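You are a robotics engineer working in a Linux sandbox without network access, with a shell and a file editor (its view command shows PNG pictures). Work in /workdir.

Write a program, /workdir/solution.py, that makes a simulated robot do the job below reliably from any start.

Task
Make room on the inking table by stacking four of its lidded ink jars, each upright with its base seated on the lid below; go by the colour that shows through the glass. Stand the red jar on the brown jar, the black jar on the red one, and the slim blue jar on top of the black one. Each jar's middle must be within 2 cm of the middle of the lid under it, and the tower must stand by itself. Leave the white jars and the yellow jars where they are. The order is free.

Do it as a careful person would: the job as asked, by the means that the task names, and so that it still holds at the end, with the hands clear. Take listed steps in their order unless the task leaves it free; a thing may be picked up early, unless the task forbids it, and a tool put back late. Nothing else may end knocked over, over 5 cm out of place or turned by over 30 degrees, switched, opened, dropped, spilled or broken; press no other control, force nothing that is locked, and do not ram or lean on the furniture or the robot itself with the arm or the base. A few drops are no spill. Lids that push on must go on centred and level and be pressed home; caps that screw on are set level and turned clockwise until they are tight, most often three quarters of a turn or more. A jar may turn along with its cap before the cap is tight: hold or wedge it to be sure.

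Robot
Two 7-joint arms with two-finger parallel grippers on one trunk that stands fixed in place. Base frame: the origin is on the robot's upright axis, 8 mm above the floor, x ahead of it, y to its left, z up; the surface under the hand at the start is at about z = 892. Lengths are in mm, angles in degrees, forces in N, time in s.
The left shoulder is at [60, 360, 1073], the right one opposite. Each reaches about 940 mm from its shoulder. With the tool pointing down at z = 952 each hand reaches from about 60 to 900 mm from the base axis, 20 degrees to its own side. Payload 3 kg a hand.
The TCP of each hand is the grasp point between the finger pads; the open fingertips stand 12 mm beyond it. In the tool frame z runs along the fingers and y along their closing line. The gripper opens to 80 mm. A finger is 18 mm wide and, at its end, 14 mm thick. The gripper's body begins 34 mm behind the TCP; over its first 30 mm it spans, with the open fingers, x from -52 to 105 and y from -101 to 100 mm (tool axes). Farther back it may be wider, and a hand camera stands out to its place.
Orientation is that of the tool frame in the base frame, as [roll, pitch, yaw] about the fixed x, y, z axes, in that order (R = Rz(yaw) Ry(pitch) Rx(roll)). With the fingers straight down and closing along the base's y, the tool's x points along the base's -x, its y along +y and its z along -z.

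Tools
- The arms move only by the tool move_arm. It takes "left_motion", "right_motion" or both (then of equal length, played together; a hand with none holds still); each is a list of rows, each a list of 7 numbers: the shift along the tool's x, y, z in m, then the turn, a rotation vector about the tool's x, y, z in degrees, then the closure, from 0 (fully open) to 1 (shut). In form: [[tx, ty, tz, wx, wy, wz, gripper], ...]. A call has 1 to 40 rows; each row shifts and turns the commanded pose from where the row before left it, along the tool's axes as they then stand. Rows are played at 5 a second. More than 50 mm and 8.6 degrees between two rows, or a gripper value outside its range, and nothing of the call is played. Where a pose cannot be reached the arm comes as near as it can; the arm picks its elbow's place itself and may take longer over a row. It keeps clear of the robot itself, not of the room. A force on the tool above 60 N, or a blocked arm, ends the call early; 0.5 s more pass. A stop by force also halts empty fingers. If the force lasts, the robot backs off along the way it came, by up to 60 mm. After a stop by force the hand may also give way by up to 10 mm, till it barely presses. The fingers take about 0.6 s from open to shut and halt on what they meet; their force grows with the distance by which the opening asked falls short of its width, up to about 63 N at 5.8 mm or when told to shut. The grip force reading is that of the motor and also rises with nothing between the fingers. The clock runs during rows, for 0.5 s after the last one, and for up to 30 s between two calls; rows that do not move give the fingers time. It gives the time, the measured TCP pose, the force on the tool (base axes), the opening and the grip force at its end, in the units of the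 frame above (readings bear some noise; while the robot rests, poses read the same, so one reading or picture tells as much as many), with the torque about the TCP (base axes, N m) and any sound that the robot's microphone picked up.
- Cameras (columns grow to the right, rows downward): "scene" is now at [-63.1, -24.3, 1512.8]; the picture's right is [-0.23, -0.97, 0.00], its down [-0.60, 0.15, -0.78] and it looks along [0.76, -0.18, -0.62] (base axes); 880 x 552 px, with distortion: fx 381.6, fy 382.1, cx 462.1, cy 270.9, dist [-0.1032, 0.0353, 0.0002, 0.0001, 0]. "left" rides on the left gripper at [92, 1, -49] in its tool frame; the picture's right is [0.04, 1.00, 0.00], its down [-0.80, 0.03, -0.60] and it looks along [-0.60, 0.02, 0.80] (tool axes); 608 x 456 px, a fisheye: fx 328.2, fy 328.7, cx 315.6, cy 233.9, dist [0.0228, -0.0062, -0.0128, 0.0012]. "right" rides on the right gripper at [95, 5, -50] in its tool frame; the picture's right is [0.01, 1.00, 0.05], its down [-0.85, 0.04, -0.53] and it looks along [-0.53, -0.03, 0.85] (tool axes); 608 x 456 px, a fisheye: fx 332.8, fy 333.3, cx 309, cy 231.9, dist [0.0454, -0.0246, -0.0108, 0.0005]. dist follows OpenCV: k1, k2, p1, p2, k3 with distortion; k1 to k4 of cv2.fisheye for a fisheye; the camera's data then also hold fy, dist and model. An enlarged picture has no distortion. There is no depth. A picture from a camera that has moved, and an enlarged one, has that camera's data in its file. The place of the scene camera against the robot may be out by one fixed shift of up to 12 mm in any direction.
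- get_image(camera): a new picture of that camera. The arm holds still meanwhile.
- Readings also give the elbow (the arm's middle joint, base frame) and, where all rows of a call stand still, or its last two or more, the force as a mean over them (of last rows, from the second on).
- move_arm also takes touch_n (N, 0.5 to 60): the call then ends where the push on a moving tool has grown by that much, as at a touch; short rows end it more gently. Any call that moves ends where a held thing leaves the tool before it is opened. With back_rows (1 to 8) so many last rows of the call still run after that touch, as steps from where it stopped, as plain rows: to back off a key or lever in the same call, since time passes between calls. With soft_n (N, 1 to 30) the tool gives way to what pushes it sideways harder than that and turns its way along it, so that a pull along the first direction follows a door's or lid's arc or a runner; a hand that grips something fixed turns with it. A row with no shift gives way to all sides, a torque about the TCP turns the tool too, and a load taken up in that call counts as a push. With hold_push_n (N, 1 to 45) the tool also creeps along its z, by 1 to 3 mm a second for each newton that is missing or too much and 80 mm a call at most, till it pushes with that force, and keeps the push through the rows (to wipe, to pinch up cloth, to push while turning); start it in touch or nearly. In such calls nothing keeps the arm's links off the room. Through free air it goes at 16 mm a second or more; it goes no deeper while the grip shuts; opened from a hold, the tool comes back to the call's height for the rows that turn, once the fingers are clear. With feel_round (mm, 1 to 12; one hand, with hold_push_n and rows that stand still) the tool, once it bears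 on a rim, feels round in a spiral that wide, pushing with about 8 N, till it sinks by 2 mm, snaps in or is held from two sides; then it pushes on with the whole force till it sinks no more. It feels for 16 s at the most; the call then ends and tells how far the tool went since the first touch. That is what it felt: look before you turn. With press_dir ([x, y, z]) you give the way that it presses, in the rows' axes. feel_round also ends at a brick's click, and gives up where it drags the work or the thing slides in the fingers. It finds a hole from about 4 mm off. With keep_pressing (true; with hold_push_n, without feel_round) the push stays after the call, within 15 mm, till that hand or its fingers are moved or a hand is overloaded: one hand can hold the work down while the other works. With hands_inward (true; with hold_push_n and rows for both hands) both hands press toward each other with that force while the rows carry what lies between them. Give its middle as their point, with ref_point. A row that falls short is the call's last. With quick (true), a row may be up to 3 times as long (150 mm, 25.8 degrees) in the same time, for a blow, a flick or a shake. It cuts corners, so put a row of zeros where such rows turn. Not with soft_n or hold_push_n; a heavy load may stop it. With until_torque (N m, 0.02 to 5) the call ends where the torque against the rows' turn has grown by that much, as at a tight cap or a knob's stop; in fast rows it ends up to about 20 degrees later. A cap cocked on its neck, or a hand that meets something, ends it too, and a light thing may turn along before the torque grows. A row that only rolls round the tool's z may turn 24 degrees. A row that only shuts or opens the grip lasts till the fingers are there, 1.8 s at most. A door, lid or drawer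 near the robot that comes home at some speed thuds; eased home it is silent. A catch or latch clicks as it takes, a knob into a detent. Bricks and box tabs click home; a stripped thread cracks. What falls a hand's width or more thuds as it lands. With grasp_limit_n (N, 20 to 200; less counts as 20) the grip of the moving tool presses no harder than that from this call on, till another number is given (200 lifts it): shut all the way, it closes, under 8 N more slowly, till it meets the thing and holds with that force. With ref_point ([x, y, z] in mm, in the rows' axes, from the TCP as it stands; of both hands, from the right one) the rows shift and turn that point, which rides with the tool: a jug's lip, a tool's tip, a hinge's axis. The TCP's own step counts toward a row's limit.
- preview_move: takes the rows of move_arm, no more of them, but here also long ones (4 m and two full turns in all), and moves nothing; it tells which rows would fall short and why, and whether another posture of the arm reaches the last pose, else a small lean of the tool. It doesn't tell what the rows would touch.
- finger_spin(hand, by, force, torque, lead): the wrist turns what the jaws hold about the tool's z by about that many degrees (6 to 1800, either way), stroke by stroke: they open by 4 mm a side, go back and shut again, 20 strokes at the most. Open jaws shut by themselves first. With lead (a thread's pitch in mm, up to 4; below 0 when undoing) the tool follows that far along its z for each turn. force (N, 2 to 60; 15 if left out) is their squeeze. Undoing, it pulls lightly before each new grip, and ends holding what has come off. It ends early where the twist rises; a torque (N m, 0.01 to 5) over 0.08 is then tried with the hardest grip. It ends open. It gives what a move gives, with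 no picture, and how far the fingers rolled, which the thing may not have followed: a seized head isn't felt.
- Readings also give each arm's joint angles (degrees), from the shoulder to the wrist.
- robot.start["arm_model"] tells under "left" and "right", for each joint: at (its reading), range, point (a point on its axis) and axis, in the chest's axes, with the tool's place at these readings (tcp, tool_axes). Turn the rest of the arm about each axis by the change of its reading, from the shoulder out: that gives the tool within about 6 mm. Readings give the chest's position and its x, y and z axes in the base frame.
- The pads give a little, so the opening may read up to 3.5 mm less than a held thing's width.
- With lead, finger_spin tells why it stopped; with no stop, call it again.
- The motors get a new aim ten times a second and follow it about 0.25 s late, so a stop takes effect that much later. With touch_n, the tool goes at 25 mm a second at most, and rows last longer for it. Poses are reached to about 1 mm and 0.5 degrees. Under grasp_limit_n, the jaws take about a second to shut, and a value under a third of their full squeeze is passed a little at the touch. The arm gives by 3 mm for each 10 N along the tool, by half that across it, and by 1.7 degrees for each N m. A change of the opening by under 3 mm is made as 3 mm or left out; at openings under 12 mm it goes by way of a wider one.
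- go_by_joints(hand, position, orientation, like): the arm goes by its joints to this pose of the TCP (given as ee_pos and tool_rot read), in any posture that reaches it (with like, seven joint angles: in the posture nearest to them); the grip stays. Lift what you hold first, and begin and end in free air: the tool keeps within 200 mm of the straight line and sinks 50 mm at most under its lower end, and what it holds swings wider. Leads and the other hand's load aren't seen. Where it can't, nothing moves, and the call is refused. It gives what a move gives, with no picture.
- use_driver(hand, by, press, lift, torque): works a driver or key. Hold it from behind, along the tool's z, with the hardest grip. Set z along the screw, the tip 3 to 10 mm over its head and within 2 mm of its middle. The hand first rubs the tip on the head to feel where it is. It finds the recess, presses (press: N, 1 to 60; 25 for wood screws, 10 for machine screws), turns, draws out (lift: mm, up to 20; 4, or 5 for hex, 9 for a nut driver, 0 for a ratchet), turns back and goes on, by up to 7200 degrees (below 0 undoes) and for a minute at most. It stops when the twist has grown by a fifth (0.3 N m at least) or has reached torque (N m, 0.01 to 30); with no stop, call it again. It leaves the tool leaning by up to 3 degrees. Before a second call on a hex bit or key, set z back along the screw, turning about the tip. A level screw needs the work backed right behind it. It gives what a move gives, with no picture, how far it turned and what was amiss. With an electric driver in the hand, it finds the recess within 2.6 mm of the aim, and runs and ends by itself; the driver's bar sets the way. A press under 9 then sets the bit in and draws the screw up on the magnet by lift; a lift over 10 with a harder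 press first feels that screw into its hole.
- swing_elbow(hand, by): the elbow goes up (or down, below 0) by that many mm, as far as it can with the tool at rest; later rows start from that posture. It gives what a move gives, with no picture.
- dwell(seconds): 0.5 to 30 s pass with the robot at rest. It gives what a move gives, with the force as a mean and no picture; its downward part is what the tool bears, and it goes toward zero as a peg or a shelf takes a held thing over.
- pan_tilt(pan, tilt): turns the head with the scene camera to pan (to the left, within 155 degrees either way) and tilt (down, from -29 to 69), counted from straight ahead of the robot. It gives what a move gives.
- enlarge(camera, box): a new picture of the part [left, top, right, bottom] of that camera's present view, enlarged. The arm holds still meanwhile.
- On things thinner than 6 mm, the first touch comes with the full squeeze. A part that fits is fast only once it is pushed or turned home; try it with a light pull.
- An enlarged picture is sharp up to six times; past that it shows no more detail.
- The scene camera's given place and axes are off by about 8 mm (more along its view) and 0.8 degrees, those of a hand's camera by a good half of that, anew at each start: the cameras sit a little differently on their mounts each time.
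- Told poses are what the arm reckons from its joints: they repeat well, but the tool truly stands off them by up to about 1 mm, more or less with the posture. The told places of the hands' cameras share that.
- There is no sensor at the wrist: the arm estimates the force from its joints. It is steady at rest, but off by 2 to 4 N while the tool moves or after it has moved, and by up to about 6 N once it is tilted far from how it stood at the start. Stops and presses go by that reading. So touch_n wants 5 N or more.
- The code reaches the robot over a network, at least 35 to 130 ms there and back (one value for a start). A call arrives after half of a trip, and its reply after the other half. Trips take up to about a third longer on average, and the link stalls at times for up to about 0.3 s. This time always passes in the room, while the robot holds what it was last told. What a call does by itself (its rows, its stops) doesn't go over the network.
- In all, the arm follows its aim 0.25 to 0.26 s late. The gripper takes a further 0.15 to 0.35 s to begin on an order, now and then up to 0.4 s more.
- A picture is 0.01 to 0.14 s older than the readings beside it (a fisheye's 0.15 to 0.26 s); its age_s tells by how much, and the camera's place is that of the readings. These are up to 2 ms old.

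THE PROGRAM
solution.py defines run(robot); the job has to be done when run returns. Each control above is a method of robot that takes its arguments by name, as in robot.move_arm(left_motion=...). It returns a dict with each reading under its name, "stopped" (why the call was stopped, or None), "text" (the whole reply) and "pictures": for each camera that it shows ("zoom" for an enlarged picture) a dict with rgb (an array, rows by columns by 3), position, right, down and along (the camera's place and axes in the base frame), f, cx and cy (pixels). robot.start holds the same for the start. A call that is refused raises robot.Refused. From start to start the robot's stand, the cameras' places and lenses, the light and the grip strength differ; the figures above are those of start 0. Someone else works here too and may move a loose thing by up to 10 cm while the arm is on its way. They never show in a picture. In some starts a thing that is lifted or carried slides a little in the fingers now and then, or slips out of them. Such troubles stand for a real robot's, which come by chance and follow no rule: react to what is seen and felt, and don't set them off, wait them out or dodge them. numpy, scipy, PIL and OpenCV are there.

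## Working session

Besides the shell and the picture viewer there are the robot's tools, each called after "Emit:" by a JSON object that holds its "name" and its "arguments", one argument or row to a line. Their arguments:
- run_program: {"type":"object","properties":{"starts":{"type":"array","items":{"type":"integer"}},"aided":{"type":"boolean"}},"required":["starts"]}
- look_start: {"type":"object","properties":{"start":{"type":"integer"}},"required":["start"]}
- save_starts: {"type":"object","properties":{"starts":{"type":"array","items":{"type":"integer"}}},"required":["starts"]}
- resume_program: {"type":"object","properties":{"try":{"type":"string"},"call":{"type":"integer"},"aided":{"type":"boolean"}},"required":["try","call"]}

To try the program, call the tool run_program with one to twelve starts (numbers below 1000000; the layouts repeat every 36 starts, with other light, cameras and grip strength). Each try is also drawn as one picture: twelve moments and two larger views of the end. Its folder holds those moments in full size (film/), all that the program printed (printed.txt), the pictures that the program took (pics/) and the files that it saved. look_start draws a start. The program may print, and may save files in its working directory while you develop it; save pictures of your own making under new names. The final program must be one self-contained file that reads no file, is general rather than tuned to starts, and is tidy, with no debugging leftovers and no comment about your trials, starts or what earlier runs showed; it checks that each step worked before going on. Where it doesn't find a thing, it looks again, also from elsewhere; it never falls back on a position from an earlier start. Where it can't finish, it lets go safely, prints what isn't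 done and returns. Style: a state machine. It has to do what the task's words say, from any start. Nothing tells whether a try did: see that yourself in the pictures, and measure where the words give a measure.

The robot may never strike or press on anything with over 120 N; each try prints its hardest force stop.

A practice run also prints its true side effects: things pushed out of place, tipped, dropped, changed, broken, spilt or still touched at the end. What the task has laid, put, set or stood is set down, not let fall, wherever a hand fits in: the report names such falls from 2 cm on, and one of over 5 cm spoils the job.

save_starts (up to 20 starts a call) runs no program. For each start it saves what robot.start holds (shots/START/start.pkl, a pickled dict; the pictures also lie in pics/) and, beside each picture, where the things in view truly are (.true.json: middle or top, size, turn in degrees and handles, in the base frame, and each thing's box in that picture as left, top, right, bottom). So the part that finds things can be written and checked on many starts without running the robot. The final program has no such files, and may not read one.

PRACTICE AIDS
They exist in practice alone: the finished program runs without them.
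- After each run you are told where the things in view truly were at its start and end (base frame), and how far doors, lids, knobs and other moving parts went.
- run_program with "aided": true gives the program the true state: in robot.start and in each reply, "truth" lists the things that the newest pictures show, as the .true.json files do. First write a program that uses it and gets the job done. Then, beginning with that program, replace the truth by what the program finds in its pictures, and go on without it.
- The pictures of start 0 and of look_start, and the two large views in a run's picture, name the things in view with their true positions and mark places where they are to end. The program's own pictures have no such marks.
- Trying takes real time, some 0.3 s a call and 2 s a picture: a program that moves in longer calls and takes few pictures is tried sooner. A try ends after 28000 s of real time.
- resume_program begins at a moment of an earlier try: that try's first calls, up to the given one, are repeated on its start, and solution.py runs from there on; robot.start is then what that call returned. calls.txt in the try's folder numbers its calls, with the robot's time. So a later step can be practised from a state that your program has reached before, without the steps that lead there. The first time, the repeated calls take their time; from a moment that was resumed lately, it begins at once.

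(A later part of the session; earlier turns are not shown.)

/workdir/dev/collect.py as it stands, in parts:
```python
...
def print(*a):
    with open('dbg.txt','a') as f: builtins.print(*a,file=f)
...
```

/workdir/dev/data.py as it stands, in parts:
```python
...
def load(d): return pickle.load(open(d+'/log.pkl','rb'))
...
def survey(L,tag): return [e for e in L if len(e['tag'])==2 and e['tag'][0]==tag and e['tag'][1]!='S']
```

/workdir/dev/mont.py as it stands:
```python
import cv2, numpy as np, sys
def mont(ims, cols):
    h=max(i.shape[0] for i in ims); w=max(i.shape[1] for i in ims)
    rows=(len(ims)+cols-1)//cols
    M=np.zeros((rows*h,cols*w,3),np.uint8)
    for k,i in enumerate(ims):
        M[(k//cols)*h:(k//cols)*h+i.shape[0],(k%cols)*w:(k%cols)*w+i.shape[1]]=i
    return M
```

```bash
cd /workdir; ls; ls dev; cat dev/p1.py
```

```text
dev
pics
runs
shots
solution.py
start0
R.pkl
collect.py
common.py
data.py
ev.py
head.py
m0.png
m1.png
m2.png
mont.py
p1.py
p2.py
p3.py
t1.py
t2.py
t3.py
t4.py
whole.py
"""Stack four ink jars: red on brown, black on red, blue on black.

Lengths are in mm and angles in degrees, in the robot's base frame.
"""
from dataclasses import dataclass, replace
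from itertools import product

import cv2
import numpy as np
from scipy import ndimage
from scipy.spatial import cKDTree
from scipy.spatial.transform import Rotation

ORDER = ("brown", "red", "black", "blue")
SIDE = {"left": 1, "right": -1}
UP = np.array([0.0, 0.0, 1.0])
AREA = np.array([[380.0, -680.0], [1140.0, 680.0]])  # part of the room that is mapped
TABLE_GUESS = 900.0  # only seeds the measurement of the table's height


def unit(v):
    return v / np.maximum(np.linalg.norm(v, axis=-1, keepdims=True), 1e-9)


def apart(a, b):
    """Horizontal distance of two points."""
    return float(np.hypot(a[0] - b[0], a[1] - b[1]))


def lattice(*axes):
    return np.stack(np.meshgrid(*axes, indexing="ij"), axis=-1).astype(np.float32)


def span(half, step):
    return step * np.arange(-round(half / step), round(half / step) + 1)


def area_grid(step, heights):
    return lattice(*(np.arange(low, high, step) for low, high in AREA.T), heights)


# ---------------------------------------------------------------- pictures

def edge_field(tone):
    """Each pixel's edge as a vector at twice its normal's angle, of length 0 to 1."""
    gx, gy = (cv2.Sobel(tone, cv2.CV_32F, *order, scale=1 / 8) for order in ((1, 0), (0, 1)))
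    xx, yy, xy = ((a * b).mean(axis=2) for a, b in ((gx, gx), (gy, gy), (gx, gy)))
    strength = np.sqrt(xx + yy)
    gain = strength / (strength + 0.04) / (xx + yy + 0.015 ** 2)
    return np.dstack([(xx - yy) * gain, 2 * xy * gain])


class View:
    """A picture with the model of the camera that took it."""

    def __init__(self, camera, picture):
        self.camera = camera
        self.told_position = np.array(picture["position"], float)
        self.told_axes = np.array([picture[k] for k in ("right", "down", "along")], float).T
        self.position, self.axes = self.told_position, self.told_axes
        self.focal = np.array([picture["f"], picture.get("fy", picture["f"])], np.float32)
        self.centre = np.array([picture["cx"], picture["cy"]], np.float32)
        self.fisheye = picture.get("model") == "fisheye"
        self.dist = [float(k) for k in picture.get("dist", [])]
        rgb = cv2.GaussianBlur(np.asarray(picture["rgb"], np.float32), (0, 0), 0.8)
        self.tone = np.log(rgb + 10)
        self.edges = edge_field(self.tone)
        self.size = rgb.shape[:2]
        self.open = np.ones(self.size, bool)  # pixels that the robot doesn't hide

    def correct(self, error):
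        """Apply a mounting error: a shift and a turn in the camera's own axes."""
        self.position = self.told_position + self.told_axes @ error[:3]
        self.axes = self.told_axes @ Rotation.from_rotvec(error[3:], degrees=True).as_matrix()

    def bend(self, angle):
        k1, k2, k3, k4 = self.dist
        a2 = angle * angle
        return angle * (1 + a2 * (k1 + a2 * (k2 + a2 * (k3 + a2 * k4))))

    def project(self, points):
        """Pixels of points; what the lens can't see lands far outside the picture."""
        local = (points.reshape(-1, 3) - self.position).astype(np.float32) @ np.float32(self.axes)
        off = np.hypot(local[:, 0], local[:, 1]) + 1e-6
        angle = np.arctan2(off, local[:, 2])
        radius = self.bend(angle) if self.fisheye else np.tan(angle)
        pixels = local[:, :2] * (radius / off)[:, None] * self.focal + self.centre
        pixels[angle > 1.0] = -1000
        return pixels.reshape(*points.shape[:-1], 2)

    def rays(self, pixels):
        """Directions of pixels, in the camera's axes."""
        flat = (pixels - self.centre) / self.focal
        radius = np.linalg.norm(flat, axis=-1, keepdims=True)
        steps = np.linspace(0, 1.2, 200)
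        angle = np.interp(radius, self.bend(steps), steps) if self.fisheye else np.arctan(radius)
        return np.concatenate([unit(flat) * np.sin(angle), np.cos(angle)], axis=-1)

    def all_rays(self):
        return self.rays(lattice(*map(np.arange, self.size))[..., ::-1])

    def ground(self, rays, z):
        """The x and y at which rays meet the level z."""
        rays = rays @ self.axes.T
        reach = (z - self.position[2]) / np.minimum(rays[..., 2:], -1e-3)
        return self.position[:2] + rays[..., :2] * reach


def sample(image, pixels):
    """Values of an image at pixels, and zero outside it."""
    flat = np.float32(pixels).reshape(-1, 2)
    block = np.pad(flat, ((0, -len(flat) % 1024), (0, 0))).reshape(-1, 1024, 2)
    values = cv2.remap(np.asarray(image, np.float32), block, None, cv2.INTER_LINEAR)
    return values.reshape(-1, *image.shape[2:])[:len(flat)].reshape(pixels.shape[:-1] + image.shape[2:])


def disc(radius):
    return cv2.getStructuringElement(cv2.MORPH_ELLIPSE, (2 * radius + 1,) * 2)


def hue(tone):
    """Red and blue against green, as logarithms."""
    return tone[..., ::2] - tone[..., 1:2]


def in_area(xy):
    return ((xy > AREA[0]) & (xy < AREA[1])).all(axis=-1)


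def bare_table(view, table):
    """The pixels that show the table's own colour, and that colour all over the picture."""
    mapped = in_area(view.ground(view.all_rays(), table)) & view.open
    colours = view.tone[mapped][::50]
    weight = np.array([3, 3, 1])
    keys = np.column_stack([hue(colours), colours[:, 1]]) * weight
    commonest = cKDTree(keys).query_ball_point(keys, 0.15, return_length=True).argmax()
    paint = colours[commonest]
    small = (view.size[1] // 8, view.size[0] // 8)
    for tint, darker, lighter in ((0.08, 0.3, 0.25), (0.06, 0.18, 0.18), (0.05, 0.14, 0.14)):
        off = view.tone - paint
        bare = (np.linalg.norm(hue(off), axis=-1) < tint) & view.open
        bare &= (off[..., 1] > -darker) & (off[..., 1] < lighter)
        sums = np.dstack([view.tone, np.ones(view.size, np.float32)]) * bare[..., None]
        sums = cv2.resize(sums, small, interpolation=cv2.INTER_AREA)
        sums = cv2.GaussianBlur(sums, (0, 0), 5) + 0.01 * sums.mean(axis=(0, 1))
        paint = cv2.resize(sums[..., :3] / sums[..., 3:], view.size[::-1])
    return bare, paint


def paint_spots(view, bare, table):
    """Rays to the small, round ink spots on the table."""
    step = 1.5
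    pixels = view.project(area_grid(step, [table])[:, :, 0])
    green = sample(view.tone[..., 1], pixels)
    depth = cv2.GaussianBlur(green, (0, 0), 5) - cv2.GaussianBlur(green, (0, 0), 2.2)
    alone = cv2.blur(sample(bare, pixels), (25, 25)) > 0.6
    i, j = np.nonzero((depth == cv2.dilate(depth, disc(5))) & (depth > 0.04) & alone)
    di, dj = np.gradient(depth)
    curve = np.stack([d[i, j] for d in (*np.gradient(di), *np.gradient(dj))], -1).reshape(-1, 2, 2)
    steep, flat = np.linalg.eigvalsh(curve).T
    keep = flat < 0.5 * steep
    slope = np.stack([di[i, j], dj[i, j]], -1)[keep, :, None]
    cells = np.column_stack([i, j])[keep] - np.linalg.solve(curve[keep], slope)[..., 0]
    points = np.column_stack([AREA[0] + step * cells, np.full(len(cells), table)])
    return view.rays(view.project(points))


def calibrate(views, spots):
    """Correct the views till their ink spots agree.

    Gives the table's height, each camera's mounting error and the share of spots that agree.
    """
    cameras = sorted({view.camera for view in views})
    spread = np.concatenate([[30.0], np.full(3 * len(views), 0.1)] + [
        [10] * 3 + [0.8] * 3 if camera == "scene" else [4, 4, 6] + [0.5] * 3 for camera in cameras])
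    owner = np.concatenate([np.full(len(rays), k) for k, rays in enumerate(spots)])

    def unpack(x):
        rise, wobbles, errors = np.split(x * spread, [1, 1 + 3 * len(views)])
        return TABLE_GUESS + rise[0], wobbles.reshape(-1, 3), dict(zip(cameras, errors.reshape(-1, 6)))

    def places(x):
        table, wobbles, errors = unpack(x)
        for view, wobble in zip(views, wobbles):
            view.correct(errors[view.camera] + np.append(np.zeros(3), wobble))
        return np.vstack([view.ground(rays, table) for view, rays in zip(views, spots)])

    x = np.zeros(len(spread))
    eyes = np.array([[*view.position, view.focal[0]] for view in views])[owner]
    drop = eyes[:, 2] - TABLE_GUESS
    pixel = (((places(x) - eyes[:, :2]) ** 2).sum(axis=1) + drop ** 2) / drop / eyes[:, 3]
    for gate in (40, 28, 18, 12, 8, 5, 4, 4):
        xy = places(x)
        slopes = np.stack([places(x + nudge) - xy for nudge in 0.01 * np.eye(len(x))], axis=-1) / 0.01
        pairs = cKDTree(xy).query_pairs(gate, output_type="ndarray")
        a, b = pairs[owner[pairs[:, 0]] != owner[pairs[:, 1]]].T
        noise = np.hypot(pixel[a], pixel[b])[:, None] * gate / 16
        gaps, rates = (xy[a] - xy[b]) / noise, (slopes[a] - slopes[b]) / noise[..., None]
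        step = np.zeros(len(x))
        for _ in range(6):
            trust = 1 / (1 + ((gaps + rates @ step) ** 2).sum(axis=1, keepdims=True) / 4)
            rows = (rates * trust[..., None]).reshape(-1, len(x))
            step = -np.linalg.solve(rows.T @ rows + np.eye(len(x)), rows.T @ (gaps * trust).ravel() + x)
        x += step
    places(x)
    table, _, errors = unpack(x)
    return float(table), errors, len(np.union1d(a, b)) / max(len(owner), 1)
```

```bash
cd /workdir; cat dev/p2.py dev/p3.py; cat dev/common.py dev/data.py
```

```text
# ---------------------------------------------------------------- the robot's shape

FINGER_BOXES = [((-10, 40, -34), (10, 60, 12)), ((-10, -60, -34), (10, -40, 12))]
HAND_BOXES = FINGER_BOXES + [
    ((-22, -101, -105), (22, 101, -34)),  # palm
    ((-52, -45, -95), (-22, 45, -42)),  # box on its back
    ((22, -12, -105), (80, 12, -58)),  # camera bracket
    ((75, -22, -80), (105, 22, -34)),  # camera
    ((105, -22, -80), (122, 22, -48)),
]


def hide_hand(view, tcp, axes, opening):
    """Mask the pixels of a hand camera that show its own fingers or palm."""
    eye = (view.position - tcp) @ axes
    rays = view.all_rays()[2::4, 2::4] @ view.axes.T @ axes + 1e-9
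    boxes = np.array(HAND_BOXES[:3], float)
    boxes[:2, :, 1] += np.array([[-1], [1]]) * (80 - opening) / 2
    hidden = np.zeros(rays.shape[:2], bool)
    for low, high in boxes:
        cuts = np.stack([(low - 3 - eye) / rays, (high + 3 - eye) / rays])
        hidden |= cuts.max(axis=0).min(axis=-1) > np.maximum(cuts.min(axis=0).max(axis=-1), 0)
    view.open = cv2.resize(np.uint8(hidden), view.size[::-1], interpolation=cv2.INTER_NEAREST) == 0


# ---------------------------------------------------------------- jars

LID_DEPTH = 15.0  # from the lid's top to its lower edge
WALL_DEPTH = 31.0  # from the lid's top to where the glass wall runs straight
GLASS = 3.5


@dataclass
class Jar:
    top: np.ndarray  # middle of the lid's top
    axis: np.ndarray  # from the base to the lid
    lid: float  # radius of the lid
    height: float

    @property
    def radius(self):
        return 1.17 * self.lid

    @property
    def base(self):
        return self.top - self.height * self.axis

    @property
    def middle(self):
        return self.top - self.height / 2 * self.axis

    @property
    def upright(self):
        return self.axis[2] > 0.9

    def moved(self, shift):
        return replace(self, top=self.top + shift)

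    def surface(self, eye, depths, radii, angles):
        """Points at depths under the lid, and at angles round the axis from the side facing eye."""
        side = unit(np.cross(self.axis, eye - self.top))
        front = np.cross(side, self.axis)
        depths, radii, angles = (a.reshape(-1, 1) for a in np.broadcast_arrays(depths, radii, angles))
        return self.top - depths * self.axis + radii * (np.cos(angles) * front + np.sin(angles) * side)

    def limb(self, eye, radius):
        """The angle round the axis at which a wall of this radius turns away from eye."""
        away = np.linalg.norm(np.cross(self.axis, eye - self.top))
        return np.arccos(radius / max(away, radius))

    def outline(self, eye, body=True):
        """Short strokes along the edges that show from eye, as their two ends."""
        ink = self.radius - GLASS
        above = (eye - self.top) @ self.axis
        lid_limb, ink_limb = self.limb(eye, self.lid), self.limb(eye, ink)
        arcs = [(0.5, self.lid, np.pi * 0.97 if above > 0 else lid_limb, 36),
                (LID_DEPTH, self.lid, lid_limb, 10)]
        flanks = [(3, LID_DEPTH - 3, self.lid, lid_limb, 3)]
        if body:
            arcs.append((self.height - 5, ink + 1.5, ink_limb if above > -self.height else np.pi * 0.94, 16))
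            flanks.append((WALL_DEPTH + 3, self.height - 8, ink, ink_limb, 4))
        ends = []
        for nudge in (0, 1):
            parts = [self.surface(eye, depth, radius, np.linspace(-half, half, n) + nudge / radius)
                     for depth, radius, half, n in arcs]
            parts += [self.surface(eye, np.linspace(first, last, n) + nudge, radius, np.array([[-limb], [limb]]))
                      for first, last, radius, limb, n in flanks]
            ends.append(np.vstack(parts))
        return ends

    def mask(self, view, grow):
        """The pixels that the jar covers, with a border of grow mm."""
        depths = np.array([[-grow], [WALL_DEPTH - 6], [self.height]])
        radii = np.array([[self.lid], [self.radius], [self.radius]]) + grow
        pixels = view.project(self.surface(view.position, depths, radii, np.linspace(0, 2 * np.pi, 24)))
        pixels = np.int32(pixels[pixels[:, 0] > -1000])
        covered = np.zeros(view.size, np.uint8)
        if len(pixels):
            cv2.fillConvexPoly(covered, cv2.convexHull(pixels), 1)
        return covered > 0


def edge_scores(views, jar, shifts, body=True):
    """How well the pictures' edges match the jar's outline at each shift, from -1 to 1."""
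    total, count = np.zeros(len(shifts)), 0
    for view in views:
        points, ahead = jar.outline(view.position, body)
        pixels = view.project(points)
        shows = sample(view.open, pixels) > 0.5
        if shows.any():
            dx, dy = unit(view.project(ahead) - pixels)[shows].T
            edges = sample(view.edges, view.project(points[shows] + shifts[:, None]))
            total += edges[..., 0] @ (dy * dy - dx * dx) - edges[..., 1] @ (2 * dx * dy)
            count += shows.sum()
    return total / max(count, 20 * len(views))


def fit(views, jar, reach, step, lids=None, body=True):
    """The best match within reach (along x, y and z) of the jar's place, and its score."""
    shifts = lattice(*(span(half, step) for half in reach)).reshape(-1, 3)
    matches = []
    for lid in [jar.lid] if lids is None else lids:
        sized = replace(jar, lid=float(lid))
        scores = edge_scores(views, sized, shifts, body)
        matches.append((sized.moved(shifts[scores.argmax()]), float(scores.max())))
    return max(matches, key=lambda match: match[1])


def dark_places(views, paints, table):
    """Places where something dark stands or lies on the table, the darkest first."""
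    step = 5.0
    grid = area_grid(step, table + np.array([15.0, 30.0, 45.0]))
    dark, seen = 0, 0
    for view, paint in zip(views, paints):
        pixels = view.project(grid)
        dark += sample((view.tone[..., 1] < paint[..., 1] - 0.45) & view.open, pixels)
        seen += sample(view.open, pixels)
    share = cv2.GaussianBlur((dark / np.maximum(seen, 3)).mean(axis=2), (0, 0), 2)
    peaks = (share == cv2.dilate(share, disc(5))) & (share > 0.45)
    return grid[peaks][np.argsort(-share[peaks]), 0, :2], np.sort(share[peaks])[::-1]
import os; os.environ['OMP_NUM_THREADS']='1'; os.environ['OPENBLAS_NUM_THREADS']='1'
import sys,time,glob; sys.path.insert(0,'/workdir/dev')
src=''.join(open(f).read() for f in sorted(glob.glob('/workdir/dev/p[0-9].py')))
if not os.path.exists('/workdir/dev/whole.py') or open('/workdir/dev/whole.py').read()!=src: open('/workdir/dev/whole.py','w').write(src)
from whole import *; import whole, data
from mont import mont
np.set_printoptions(precision=1,suppress=True,linewidth=200)
def view(e,E=None):
    v=View(e['cam'],e['pic']); h=e['cam']
    if E: v.correct(E[h])
    if h!='scene':
        s=e['state']; hide_hand(v,np.array(s[h+'_ee_pos']),Rotation.from_euler('xyz',s[h+'_tool_rot'],degrees=True).as_matrix(),s[h+'_width'])
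    return v
def prep(S):
    V=[view(e) for e in S]; B=[bare_table(v,900) for v in V]
    z,E,fr=calibrate(V,[paint_spots(v,b[0],900) for v,b in zip(V,B)])
    return V,B,z,E,fr
import pickle,glob,numpy as np,json
H=dict(red=61,brown=61,black=66,blue=76); NAMES=['red','brown','black','blue']
def runs(pat='runs/00[456]_*'): return sorted(glob.glob('/workdir/'+pat))
def load(d): return pickle.load(open(d+'/log.pkl','rb'))
def truth(e):
    J=[t for t in e['truth'] if t['name']=='ink jar'][:4]
    return {n:np.array([*t['centre'][:2],t['foot_top_z'][1]+3]) for n,t in zip(NAMES,J)}
def table(L): return truth(L[0])['brown'][2]-61
def survey(L,tag): return [e for e in L if len(e['tag'])==2 and e['tag'][0]==tag and e['tag'][1]!='S']
```

```bash
cd /workdir; cat solution.py; cat dev/t4.py; cat dev/mont.py; ls runs
```

```text
import numpy as np, pickle, builtins
def print(*a):
    with open('dbg.txt','a') as f: builtins.print(*a,file=f)
from scipy.spatial.transform import Rotation as Rot

class R:
    def __init__(s, robot):
        s.robot=robot; s.last=robot.start; s.grip={'left':0.,'right':0.}
    def pose(s,h):
        return np.array(s.last[h+'_ee_pos'],float), Rot.from_euler('xyz',s.last[h+'_tool_rot'],degrees=True).as_matrix()
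    def rows(s,h,p1,R1,step=40,ang=8):
        p,R0=s.pose(h)
        rv=Rot.from_matrix(R0.T@R1).as_rotvec(degrees=True)
        n=int(max(1,np.ceil(np.linalg.norm(p1-p)/step),np.ceil(np.linalg.norm(rv)/ang)))
        out=[];Rc=R0
        for i in range(n):
            out.append([*map(float,Rc.T@(p1-p)/n/1000),*map(float,rv/n),s.grip[h]])
            Rc=Rc@Rot.from_rotvec(rv/n,degrees=True).as_matrix()
        return out
    def go(s,h,p1,R1=None,step=40,**k):
        p1=np.array(p1,float)
        if R1 is None: R1=s.pose(h)[1]
        s.last=s.robot.move_arm(**{h+'_motion':s.rows(h,p1,R1,step)},**k)
        s.say(h,p1)
    def say(s,h,p1=None):
        l=s.last
        print('t',l['t'],'aim',p1,'at',l[h+'_ee_pos'],l[h+'_tool_rot'],'F',l[h+'_wrist_force'],l[h+'_wrist_torque'],'w',l[h+'_width'],l[h+'_finger_force'],'q',l[h+'_joint angles'],l['stopped'],list(l.get('pictures',{})))
    def jaws(s,h,g,n=3,**k):
        s.grip[h]=g
        s.last=s.robot.move_arm(**{h+'_motion':[[0,0,0,0,0,0,g]]*n},**k); s.say(h)
def tool(yaw,lean=0):
    return (Rot.from_euler('z',yaw,degrees=True)*Rot.from_euler('y',-lean,degrees=True)).as_matrix()@np.diag([-1.,1,-1])

SH={'left':np.array([60,360.]),'right':np.array([60,-360.])}
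def run(robot):
    r=R(robot); log=[]; known={}
    def shot(cam,tag,box=None):
        z=robot.enlarge(camera=cam,box=box) if box else robot.get_image(camera=cam)
        log.append(dict(tag=tag,cam=cam,pic=list(z['pictures'].values())[0],truth=z['truth'],state={k:v for k,v in state.items() if k not in('pictures','truth','text')}))
        return z['truth']
    state=dict(robot.start)
    class Rob:
        def move_arm(s,**k):
            z=robot.move_arm(**k); state.update(z); [print('NOTE',a,b) for a,b in z.items() if not a.startswith(('left_','right_','left joints','right joints','chest','head','t','pictures','stopped'))]; return state
    r.robot=Rob(); r.last=state
    def both(x,y,z,yaw,lean):
        a=r.rows('left',np.array([x,y,z]),tool(-yaw,lean)); b=r.rows('right',np.array([x,-y,z]),tool(yaw,lean))
        n=max(len(a),len(b)); a+=[[0]*7]*(n-len(a)); b+=[[0]*7]*(n-len(b))
        r.robot.move_arm(left_motion=a,right_motion=b); r.say('left',[x,y,z]); r.say('right')
    def survey(tag):
        for i,p in enumerate([(480,190,1340,5,5),(590,190,1270,55,-12),(720,250,1255,100,0),(400,400,1320,42,18)]):
            both(*p)
            for h in SH: shot(h,f'{tag}{i}')
        for h in SH:
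            r.say(h); state.update(robot.swing_elbow(hand=h,by=100)); print('SWING',state['text'][-200:]); r.say(h)
        robot.pan_tilt(pan=0,tilt=33)
        T=shot('scene',tag+'S'); p=log[-1]['pic']; f=p['f']
        shot('scene',tag+'Z',[int(max(0,p['cx']-.66*f)),int(max(0,p['cy']-.41*f)),int(min(880,p['cx']+.66*f)),int(min(552,p['cy']+.41*f))])
        return T
    a=r.rows('left',np.array([*state['left_ee_pos'][:2],1270]),tool(0)); b=r.rows('right',np.array([*state['right_ee_pos'][:2],1270]),tool(0))
    n=max(len(a),len(b)); a+=[[0]*7]*(n-len(a)); b+=[[0]*7]*(n-len(b)); r.robot.move_arm(left_motion=a,right_motion=b)
    J=[t for t in robot.start['truth'] if t['name']=='ink jar'][:4]
    names=['red','brown','black','blue']; H=dict(red=61,brown=61,black=66,blue=76)
    def upd(T,tag):
        J=[t for t in T if t['name']=='ink jar'][:4]
        print('  TRUTH',tag,state['t'],[(t['centre'],t.get('tilt')) for t in J])
        if len(J)==4 and J[3]['size'][0]==52:
            for n,t in zip(names,J): known[n]=np.array([*t['centre'][:2],t['foot_top_z'][1]+3])
    upd(robot.start['truth'],'start')
    try:
        upd(survey('a'),'surveyed')
        for name,under in (('red','brown'),('black','red'),('blue','black')):
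            def need(h,p,dz):
                d=np.linalg.norm(p[:2]-SH[h])
                for l in range(0,60,5):
                    a=np.radians(l)
                    if np.hypot(d-88*np.cos(a)-207*np.sin(a),p[2]+dz+207*np.cos(a)-88*np.sin(a)-1073)<700: break
                return l
            lean,_,h=min((max(need(h,known[name],70),need(h,known[under],120)),h=='left',h) for h in SH)
            head=lambda p: np.degrees(np.arctan2(*(p[:2]-SH[h])[::-1]))
            print('JAR',name,h,lean)
            dep=8
            for k in range(3):
                p=known[name]; Rg=tool(head(p),lean)
                if k==0: r.go(h,[p[0]-120,p[1],1240],tool(head(p),max(lean,15)));upd(state['truth'],'way')
                r.go(h,p+[0,0,70],Rg); shot(h,'hover '+name); upd(state['truth'],'hover')
                if np.linalg.norm(known[name]-p)>4: continue
                r.go(h,p+[0,0,25],Rg); shot(h,'low '+name); upd(state['truth'],'low')
                if np.linalg.norm(known[name]-p)<=4: break
            r.go(h,p-[0,0,dep],Rg,step=5,touch_n=8); r.jaws(h,1.); shot(h,'grasped '+name); upd(state['truth'],'grasped')
            q=known[under]; up=H[name]-dep
            r.go(h,[p[0],p[1],p[2]+70],Rg); shot(h,'lifted '+name); upd(shot('scene','lifted '+name),'lifted')
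            r.go(h,[p[0]-30,p[1],q[2]+up+40],Rg)
            q=known[under];Rp=tool(head(q),lean)
            r.go(h,q+[0,0,up+45],Rp); shot(h,'over '+name); upd(state['truth'],'over')
            if state[h+'_width']<40: builtins.print('LOST',state['text']); r.jaws(h,0.); r.go(h,[q[0]-100,q[1],1280],Rp); r.go(h,[400,420*(1 if h=='left' else -1),1320],Rp); break
            q=known[under]
            r.go(h,q+[0,0,up+15],Rp,step=15); shot(h,'near '+name); upd(state['truth'],'near')
            r.go(h,q+[0,0,up-6],Rp,step=2,touch_n=5); shot(h,'set '+name); upd(state['truth'],'set')
            r.jaws(h,0.)
            r.go(h,q+[0,0,up+80],Rp,step=20); shot(h,'left '+name); upd(state['truth'],'released')
            s=1 if h=='left' else -1
            r.go(h,[q[0]-100,q[1],1280],Rp)
            r.go(h,[400,420*s,1320],tool(-48*s,15)); upd(shot('scene','parked '+name),'parked')
        r.grip={'left':0.,'right':0.}
        upd(survey('b'),'end')
    finally:
        pickle.dump(log,open('log.pkl','wb'))
from common import *
import pickle
def feats(V,B,jar):
    out=[]
    for depths,r in ((np.linspace(34,jar.height-9,4)[:,None],jar.radius-2),(np.array([[23],[25],[27]]),jar.radius-4)):
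        T=[]
        for v,b in zip(V,B):
            px=v.project(jar.surface(v.position,depths,r,np.linspace(-.9,.9,11)))
            ok=sample(v.open,px)>.5
            d=v.position-jar.top
            if np.hypot(*d[:2])<.35*d[2]: continue
            t=sample(v.tone,px)[ok]; p=sample(b[1],px)[ok]; T.append(np.column_stack([hue(t),(t-p)[:,1]]))
        T=np.vstack(T); k=T[:,2]<-.45
        out+=[*(np.median(T[k],0) if k.any() else [0,0,0]),k.mean()]
    return np.array(out)
R=[]
for d in data.runs():
    L=data.load(d)
    for tag in 'ab':
        S=data.survey(L,tag)
        if not S: continue
        V,B,z,E,fr=prep(S); T=data.truth(S[-1]); t0=time.time()
        for xy,sh in zip(*dark_places(V,[b[1] for b in B],z)):
            j,s=max((fit(V,Jar(np.array([*xy,z+h]),UP,25.,62.),(12,12,24),3,(22.5,25.5),False) for h in (68,119,170,221,272)),key=lambda m:m[1])
            j,s=fit(V,j,(2.4,2.4,3.2),.8,j.lid+span(3,.5),False)
            n=min(T,key=lambda n:np.linalg.norm(T[n]-j.top)); err=j.top-T[n]
            if np.linalg.norm(err)>15: n='other'
            j.height=min(j.top[2]-z,data.H.get(n,61))
            R.append((n,d[-9:]+tag,sh,s,edge_scores(V,j,np.zeros((1,3)))[0],j.lid,j.top[2]-z,*(err if n!='other' else j.top),*(j.top[:2]-xy),*feats(V,B,j)))
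print(time.time()-t0)
pickle.dump(R,open('R.pkl','wb'))
np.set_printoptions(precision=2)
print('share lidscore fullscore lid h | err | darkoff | wall(a,b,g,frac) shoulder(a,b,g,frac)')
for n in data.NAMES:
    A=np.array([r[2:] for r in R if r[0]==n]); print(n,len(A)); print(A.min(0)); print(np.median(A,0)); print(A.max(0))
O=sorted([r for r in R if r[0]=='other'],key=lambda r:-r[3]); print(len(O))
for r in O[:3]+[r for r in O if r[6]>80][:10]: print(r[1],np.array(r[2:]))
import cv2, numpy as np, sys
def mont(ims, cols):
    h=max(i.shape[0] for i in ims); w=max(i.shape[1] for i in ims)
    rows=(len(ims)+cols-1)//cols
    M=np.zeros((rows*h,cols*w,3),np.uint8)
    for k,i in enumerate(ims):
        M[(k//cols)*h:(k//cols)*h+i.shape[0],(k%cols)*w:(k%cols)*w+i.shape[1]]=i
    return M
002_start0
003_start0
004_start1
004_start5
004_start7
004_start8
005_start10
005_start12
005_start15
005_start16
005_start17
005_start19
005_start4
005_start6
006_start11
006_start13
006_start14
006_start17
006_start18
006_start2
006_start3
006_start9
```

View /workdir/start0/pics/000_scene.png

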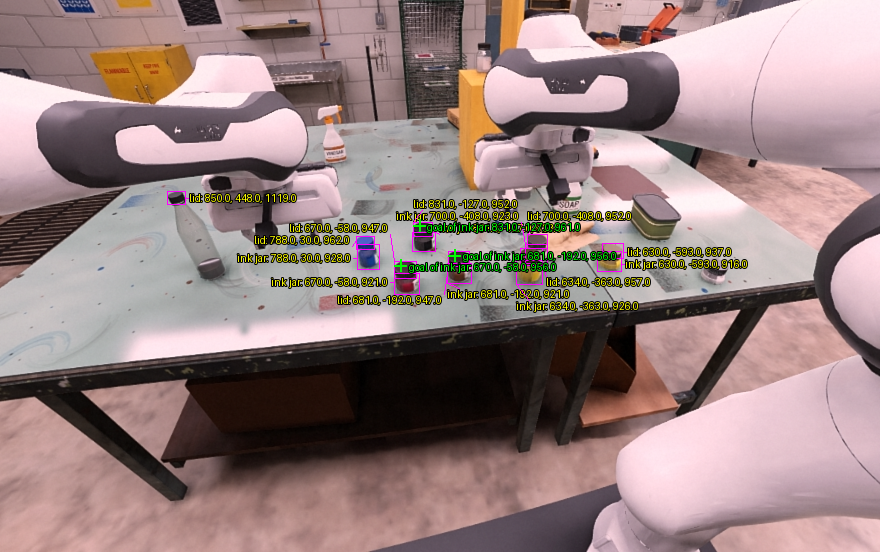

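```bash
cd /workdir/dev; cat > t5.py <<'EOF'
from common import *
L=data.load('/workdir/runs/005_start10')
S=data.survey(L,'a')
ims=[cv2.resize(np.uint8(e['pic']['rgb']),(608,456))[...,::-1] for e in S]
cv2.imwrite('m0.png',mont(ims,3))
import pickle
st=pickle.load(open('/workdir/shots/10/start.pkl','rb'))
print(st.keys()); print(st['arm_model'])
for t in S[-1]['truth']: print(t['name'],t['centre'],t['size'],t['foot_top_z'])
EOF
python t5.py
```

```text
dict_keys(['stopped', 'text', 't', 'left_ee_pos', 'left_tool_rot', 'left_wrist_force', 'left_wrist_torque', 'left_width', 'left_finger_force', 'left_joint angles', 'left_elbow', 'right_ee_pos', 'right_tool_rot', 'right_wrist_force', 'right_wrist_torque', 'right_width', 'right_finger_force', 'right_joint angles', 'right_elbow', 'chest position', 'chest axes', 'head pan, tilt', 'pictures', 'arm_model'])
{'left': {'at': [6.93, -5.48, 5.09, 112.13, 0.49, 73.33, 11.88], 'range': [[-164.0, 164.0], [-99.0, 99.0], [-164.0, 164.0], [6.0, 174.0], [-164.0, 164.0], [-33.0, 179.0], [-209.0, 119.0]], 'point': [[60.0, 360.0, 0.0], [60.0, 360.0, 0.0], [30.0, 363.6, 314.6], [110.4, 346.5, 322.4], [493.4, 265.4, 291.3], [493.4, 265.4, 291.3], [579.5, 247.3, 184.3]], 'axis': [[0.0, 0.0, -1.0], [0.1207, 0.9927, 0.0], [0.0948, -0.0115, -0.9954], [0.2078, 0.9781, 0.0085], [-0.9376, 0.1967, 0.2868], [0.2055, 0.9787, 0.0003], [0.0, -0.0003, 1.0]], 'slides': [False, False, False, False, False, False, False], 'tcp': [579.5, 247.4, 84.3], 'tool_axes': [[-1.0, -0.0004, 0.0], [-0.0004, 1.0, 0.0003], [0.0, 0.0003, -1.0]]}, 'right': {'at': [4.3, -4.47, 1.42, 102.93, 0.09, 81.52, 5.72], 'range': [[-164.0, 164.0], [-99.0, 99.0], [-164.0, 164.0], [6.0, 174.0], [-164.0, 164.0], [-33.0, 179.0], [-209.0, 119.0]], 'point': [[60.0, -360.0, 0.0], [60.0, -360.0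, 0.0], [35.4, -361.8, 315.0], [117.3, -353.6, 321.5], [507.3, -314.5, 346.6], [507.3, -314.5, 346.6], [594.9, -305.8, 239.6]], 'axis': [[0.0, 0.0, 1.0], [-0.0751, 0.9972, 0.0], [-0.0778, -0.0059, 0.997], [-0.0997, 0.995, -0.0019], [0.9842, 0.0983, -0.1471], [-0.0995, 0.995, -0.0003], [0.0004, -0.0003, -1.0]], 'slides': [False, False, False, False, False, False, False], 'tcp': [594.9, -305.8, 139.6], 'tool_axes': [[-1.0, 0.0001, -0.0004], [0.0001, 1.0, -0.0003], [0.0004, -0.0003, -1.0]]}}
ink jar [616.0, 22.0, 923.0] [60.0, 60.0, 58.0] [894.0, 952.0]
ink jar [638.0, -142.0, 923.0] [60.0, 60.0, 58.0] [894.0, 952.0]
ink jar [777.0, -35.0, 925.0] [60.0, 60.0, 63.0] [894.0, 957.0]
ink jar [755.0, 92.0, 930.0] [52.0, 52.0, 73.0] [894.0, 967.0]
lid [589.0, 146.0, 1087.0] [33.0, 33.0, 16.0] [1079.0, 1095.0]
lid [594.0, -291.0, 959.0] [51.0, 51.0, 13.0] [952.0, 965.0]
lid [764.0, 514.0, 1101.0] [29.0, 29.0, 15.0] [1094.0, 1108.0]
lid [597.0, -522.0, 939.0] [51.0, 51.0, 13.0] [932.0, 945.0]
```

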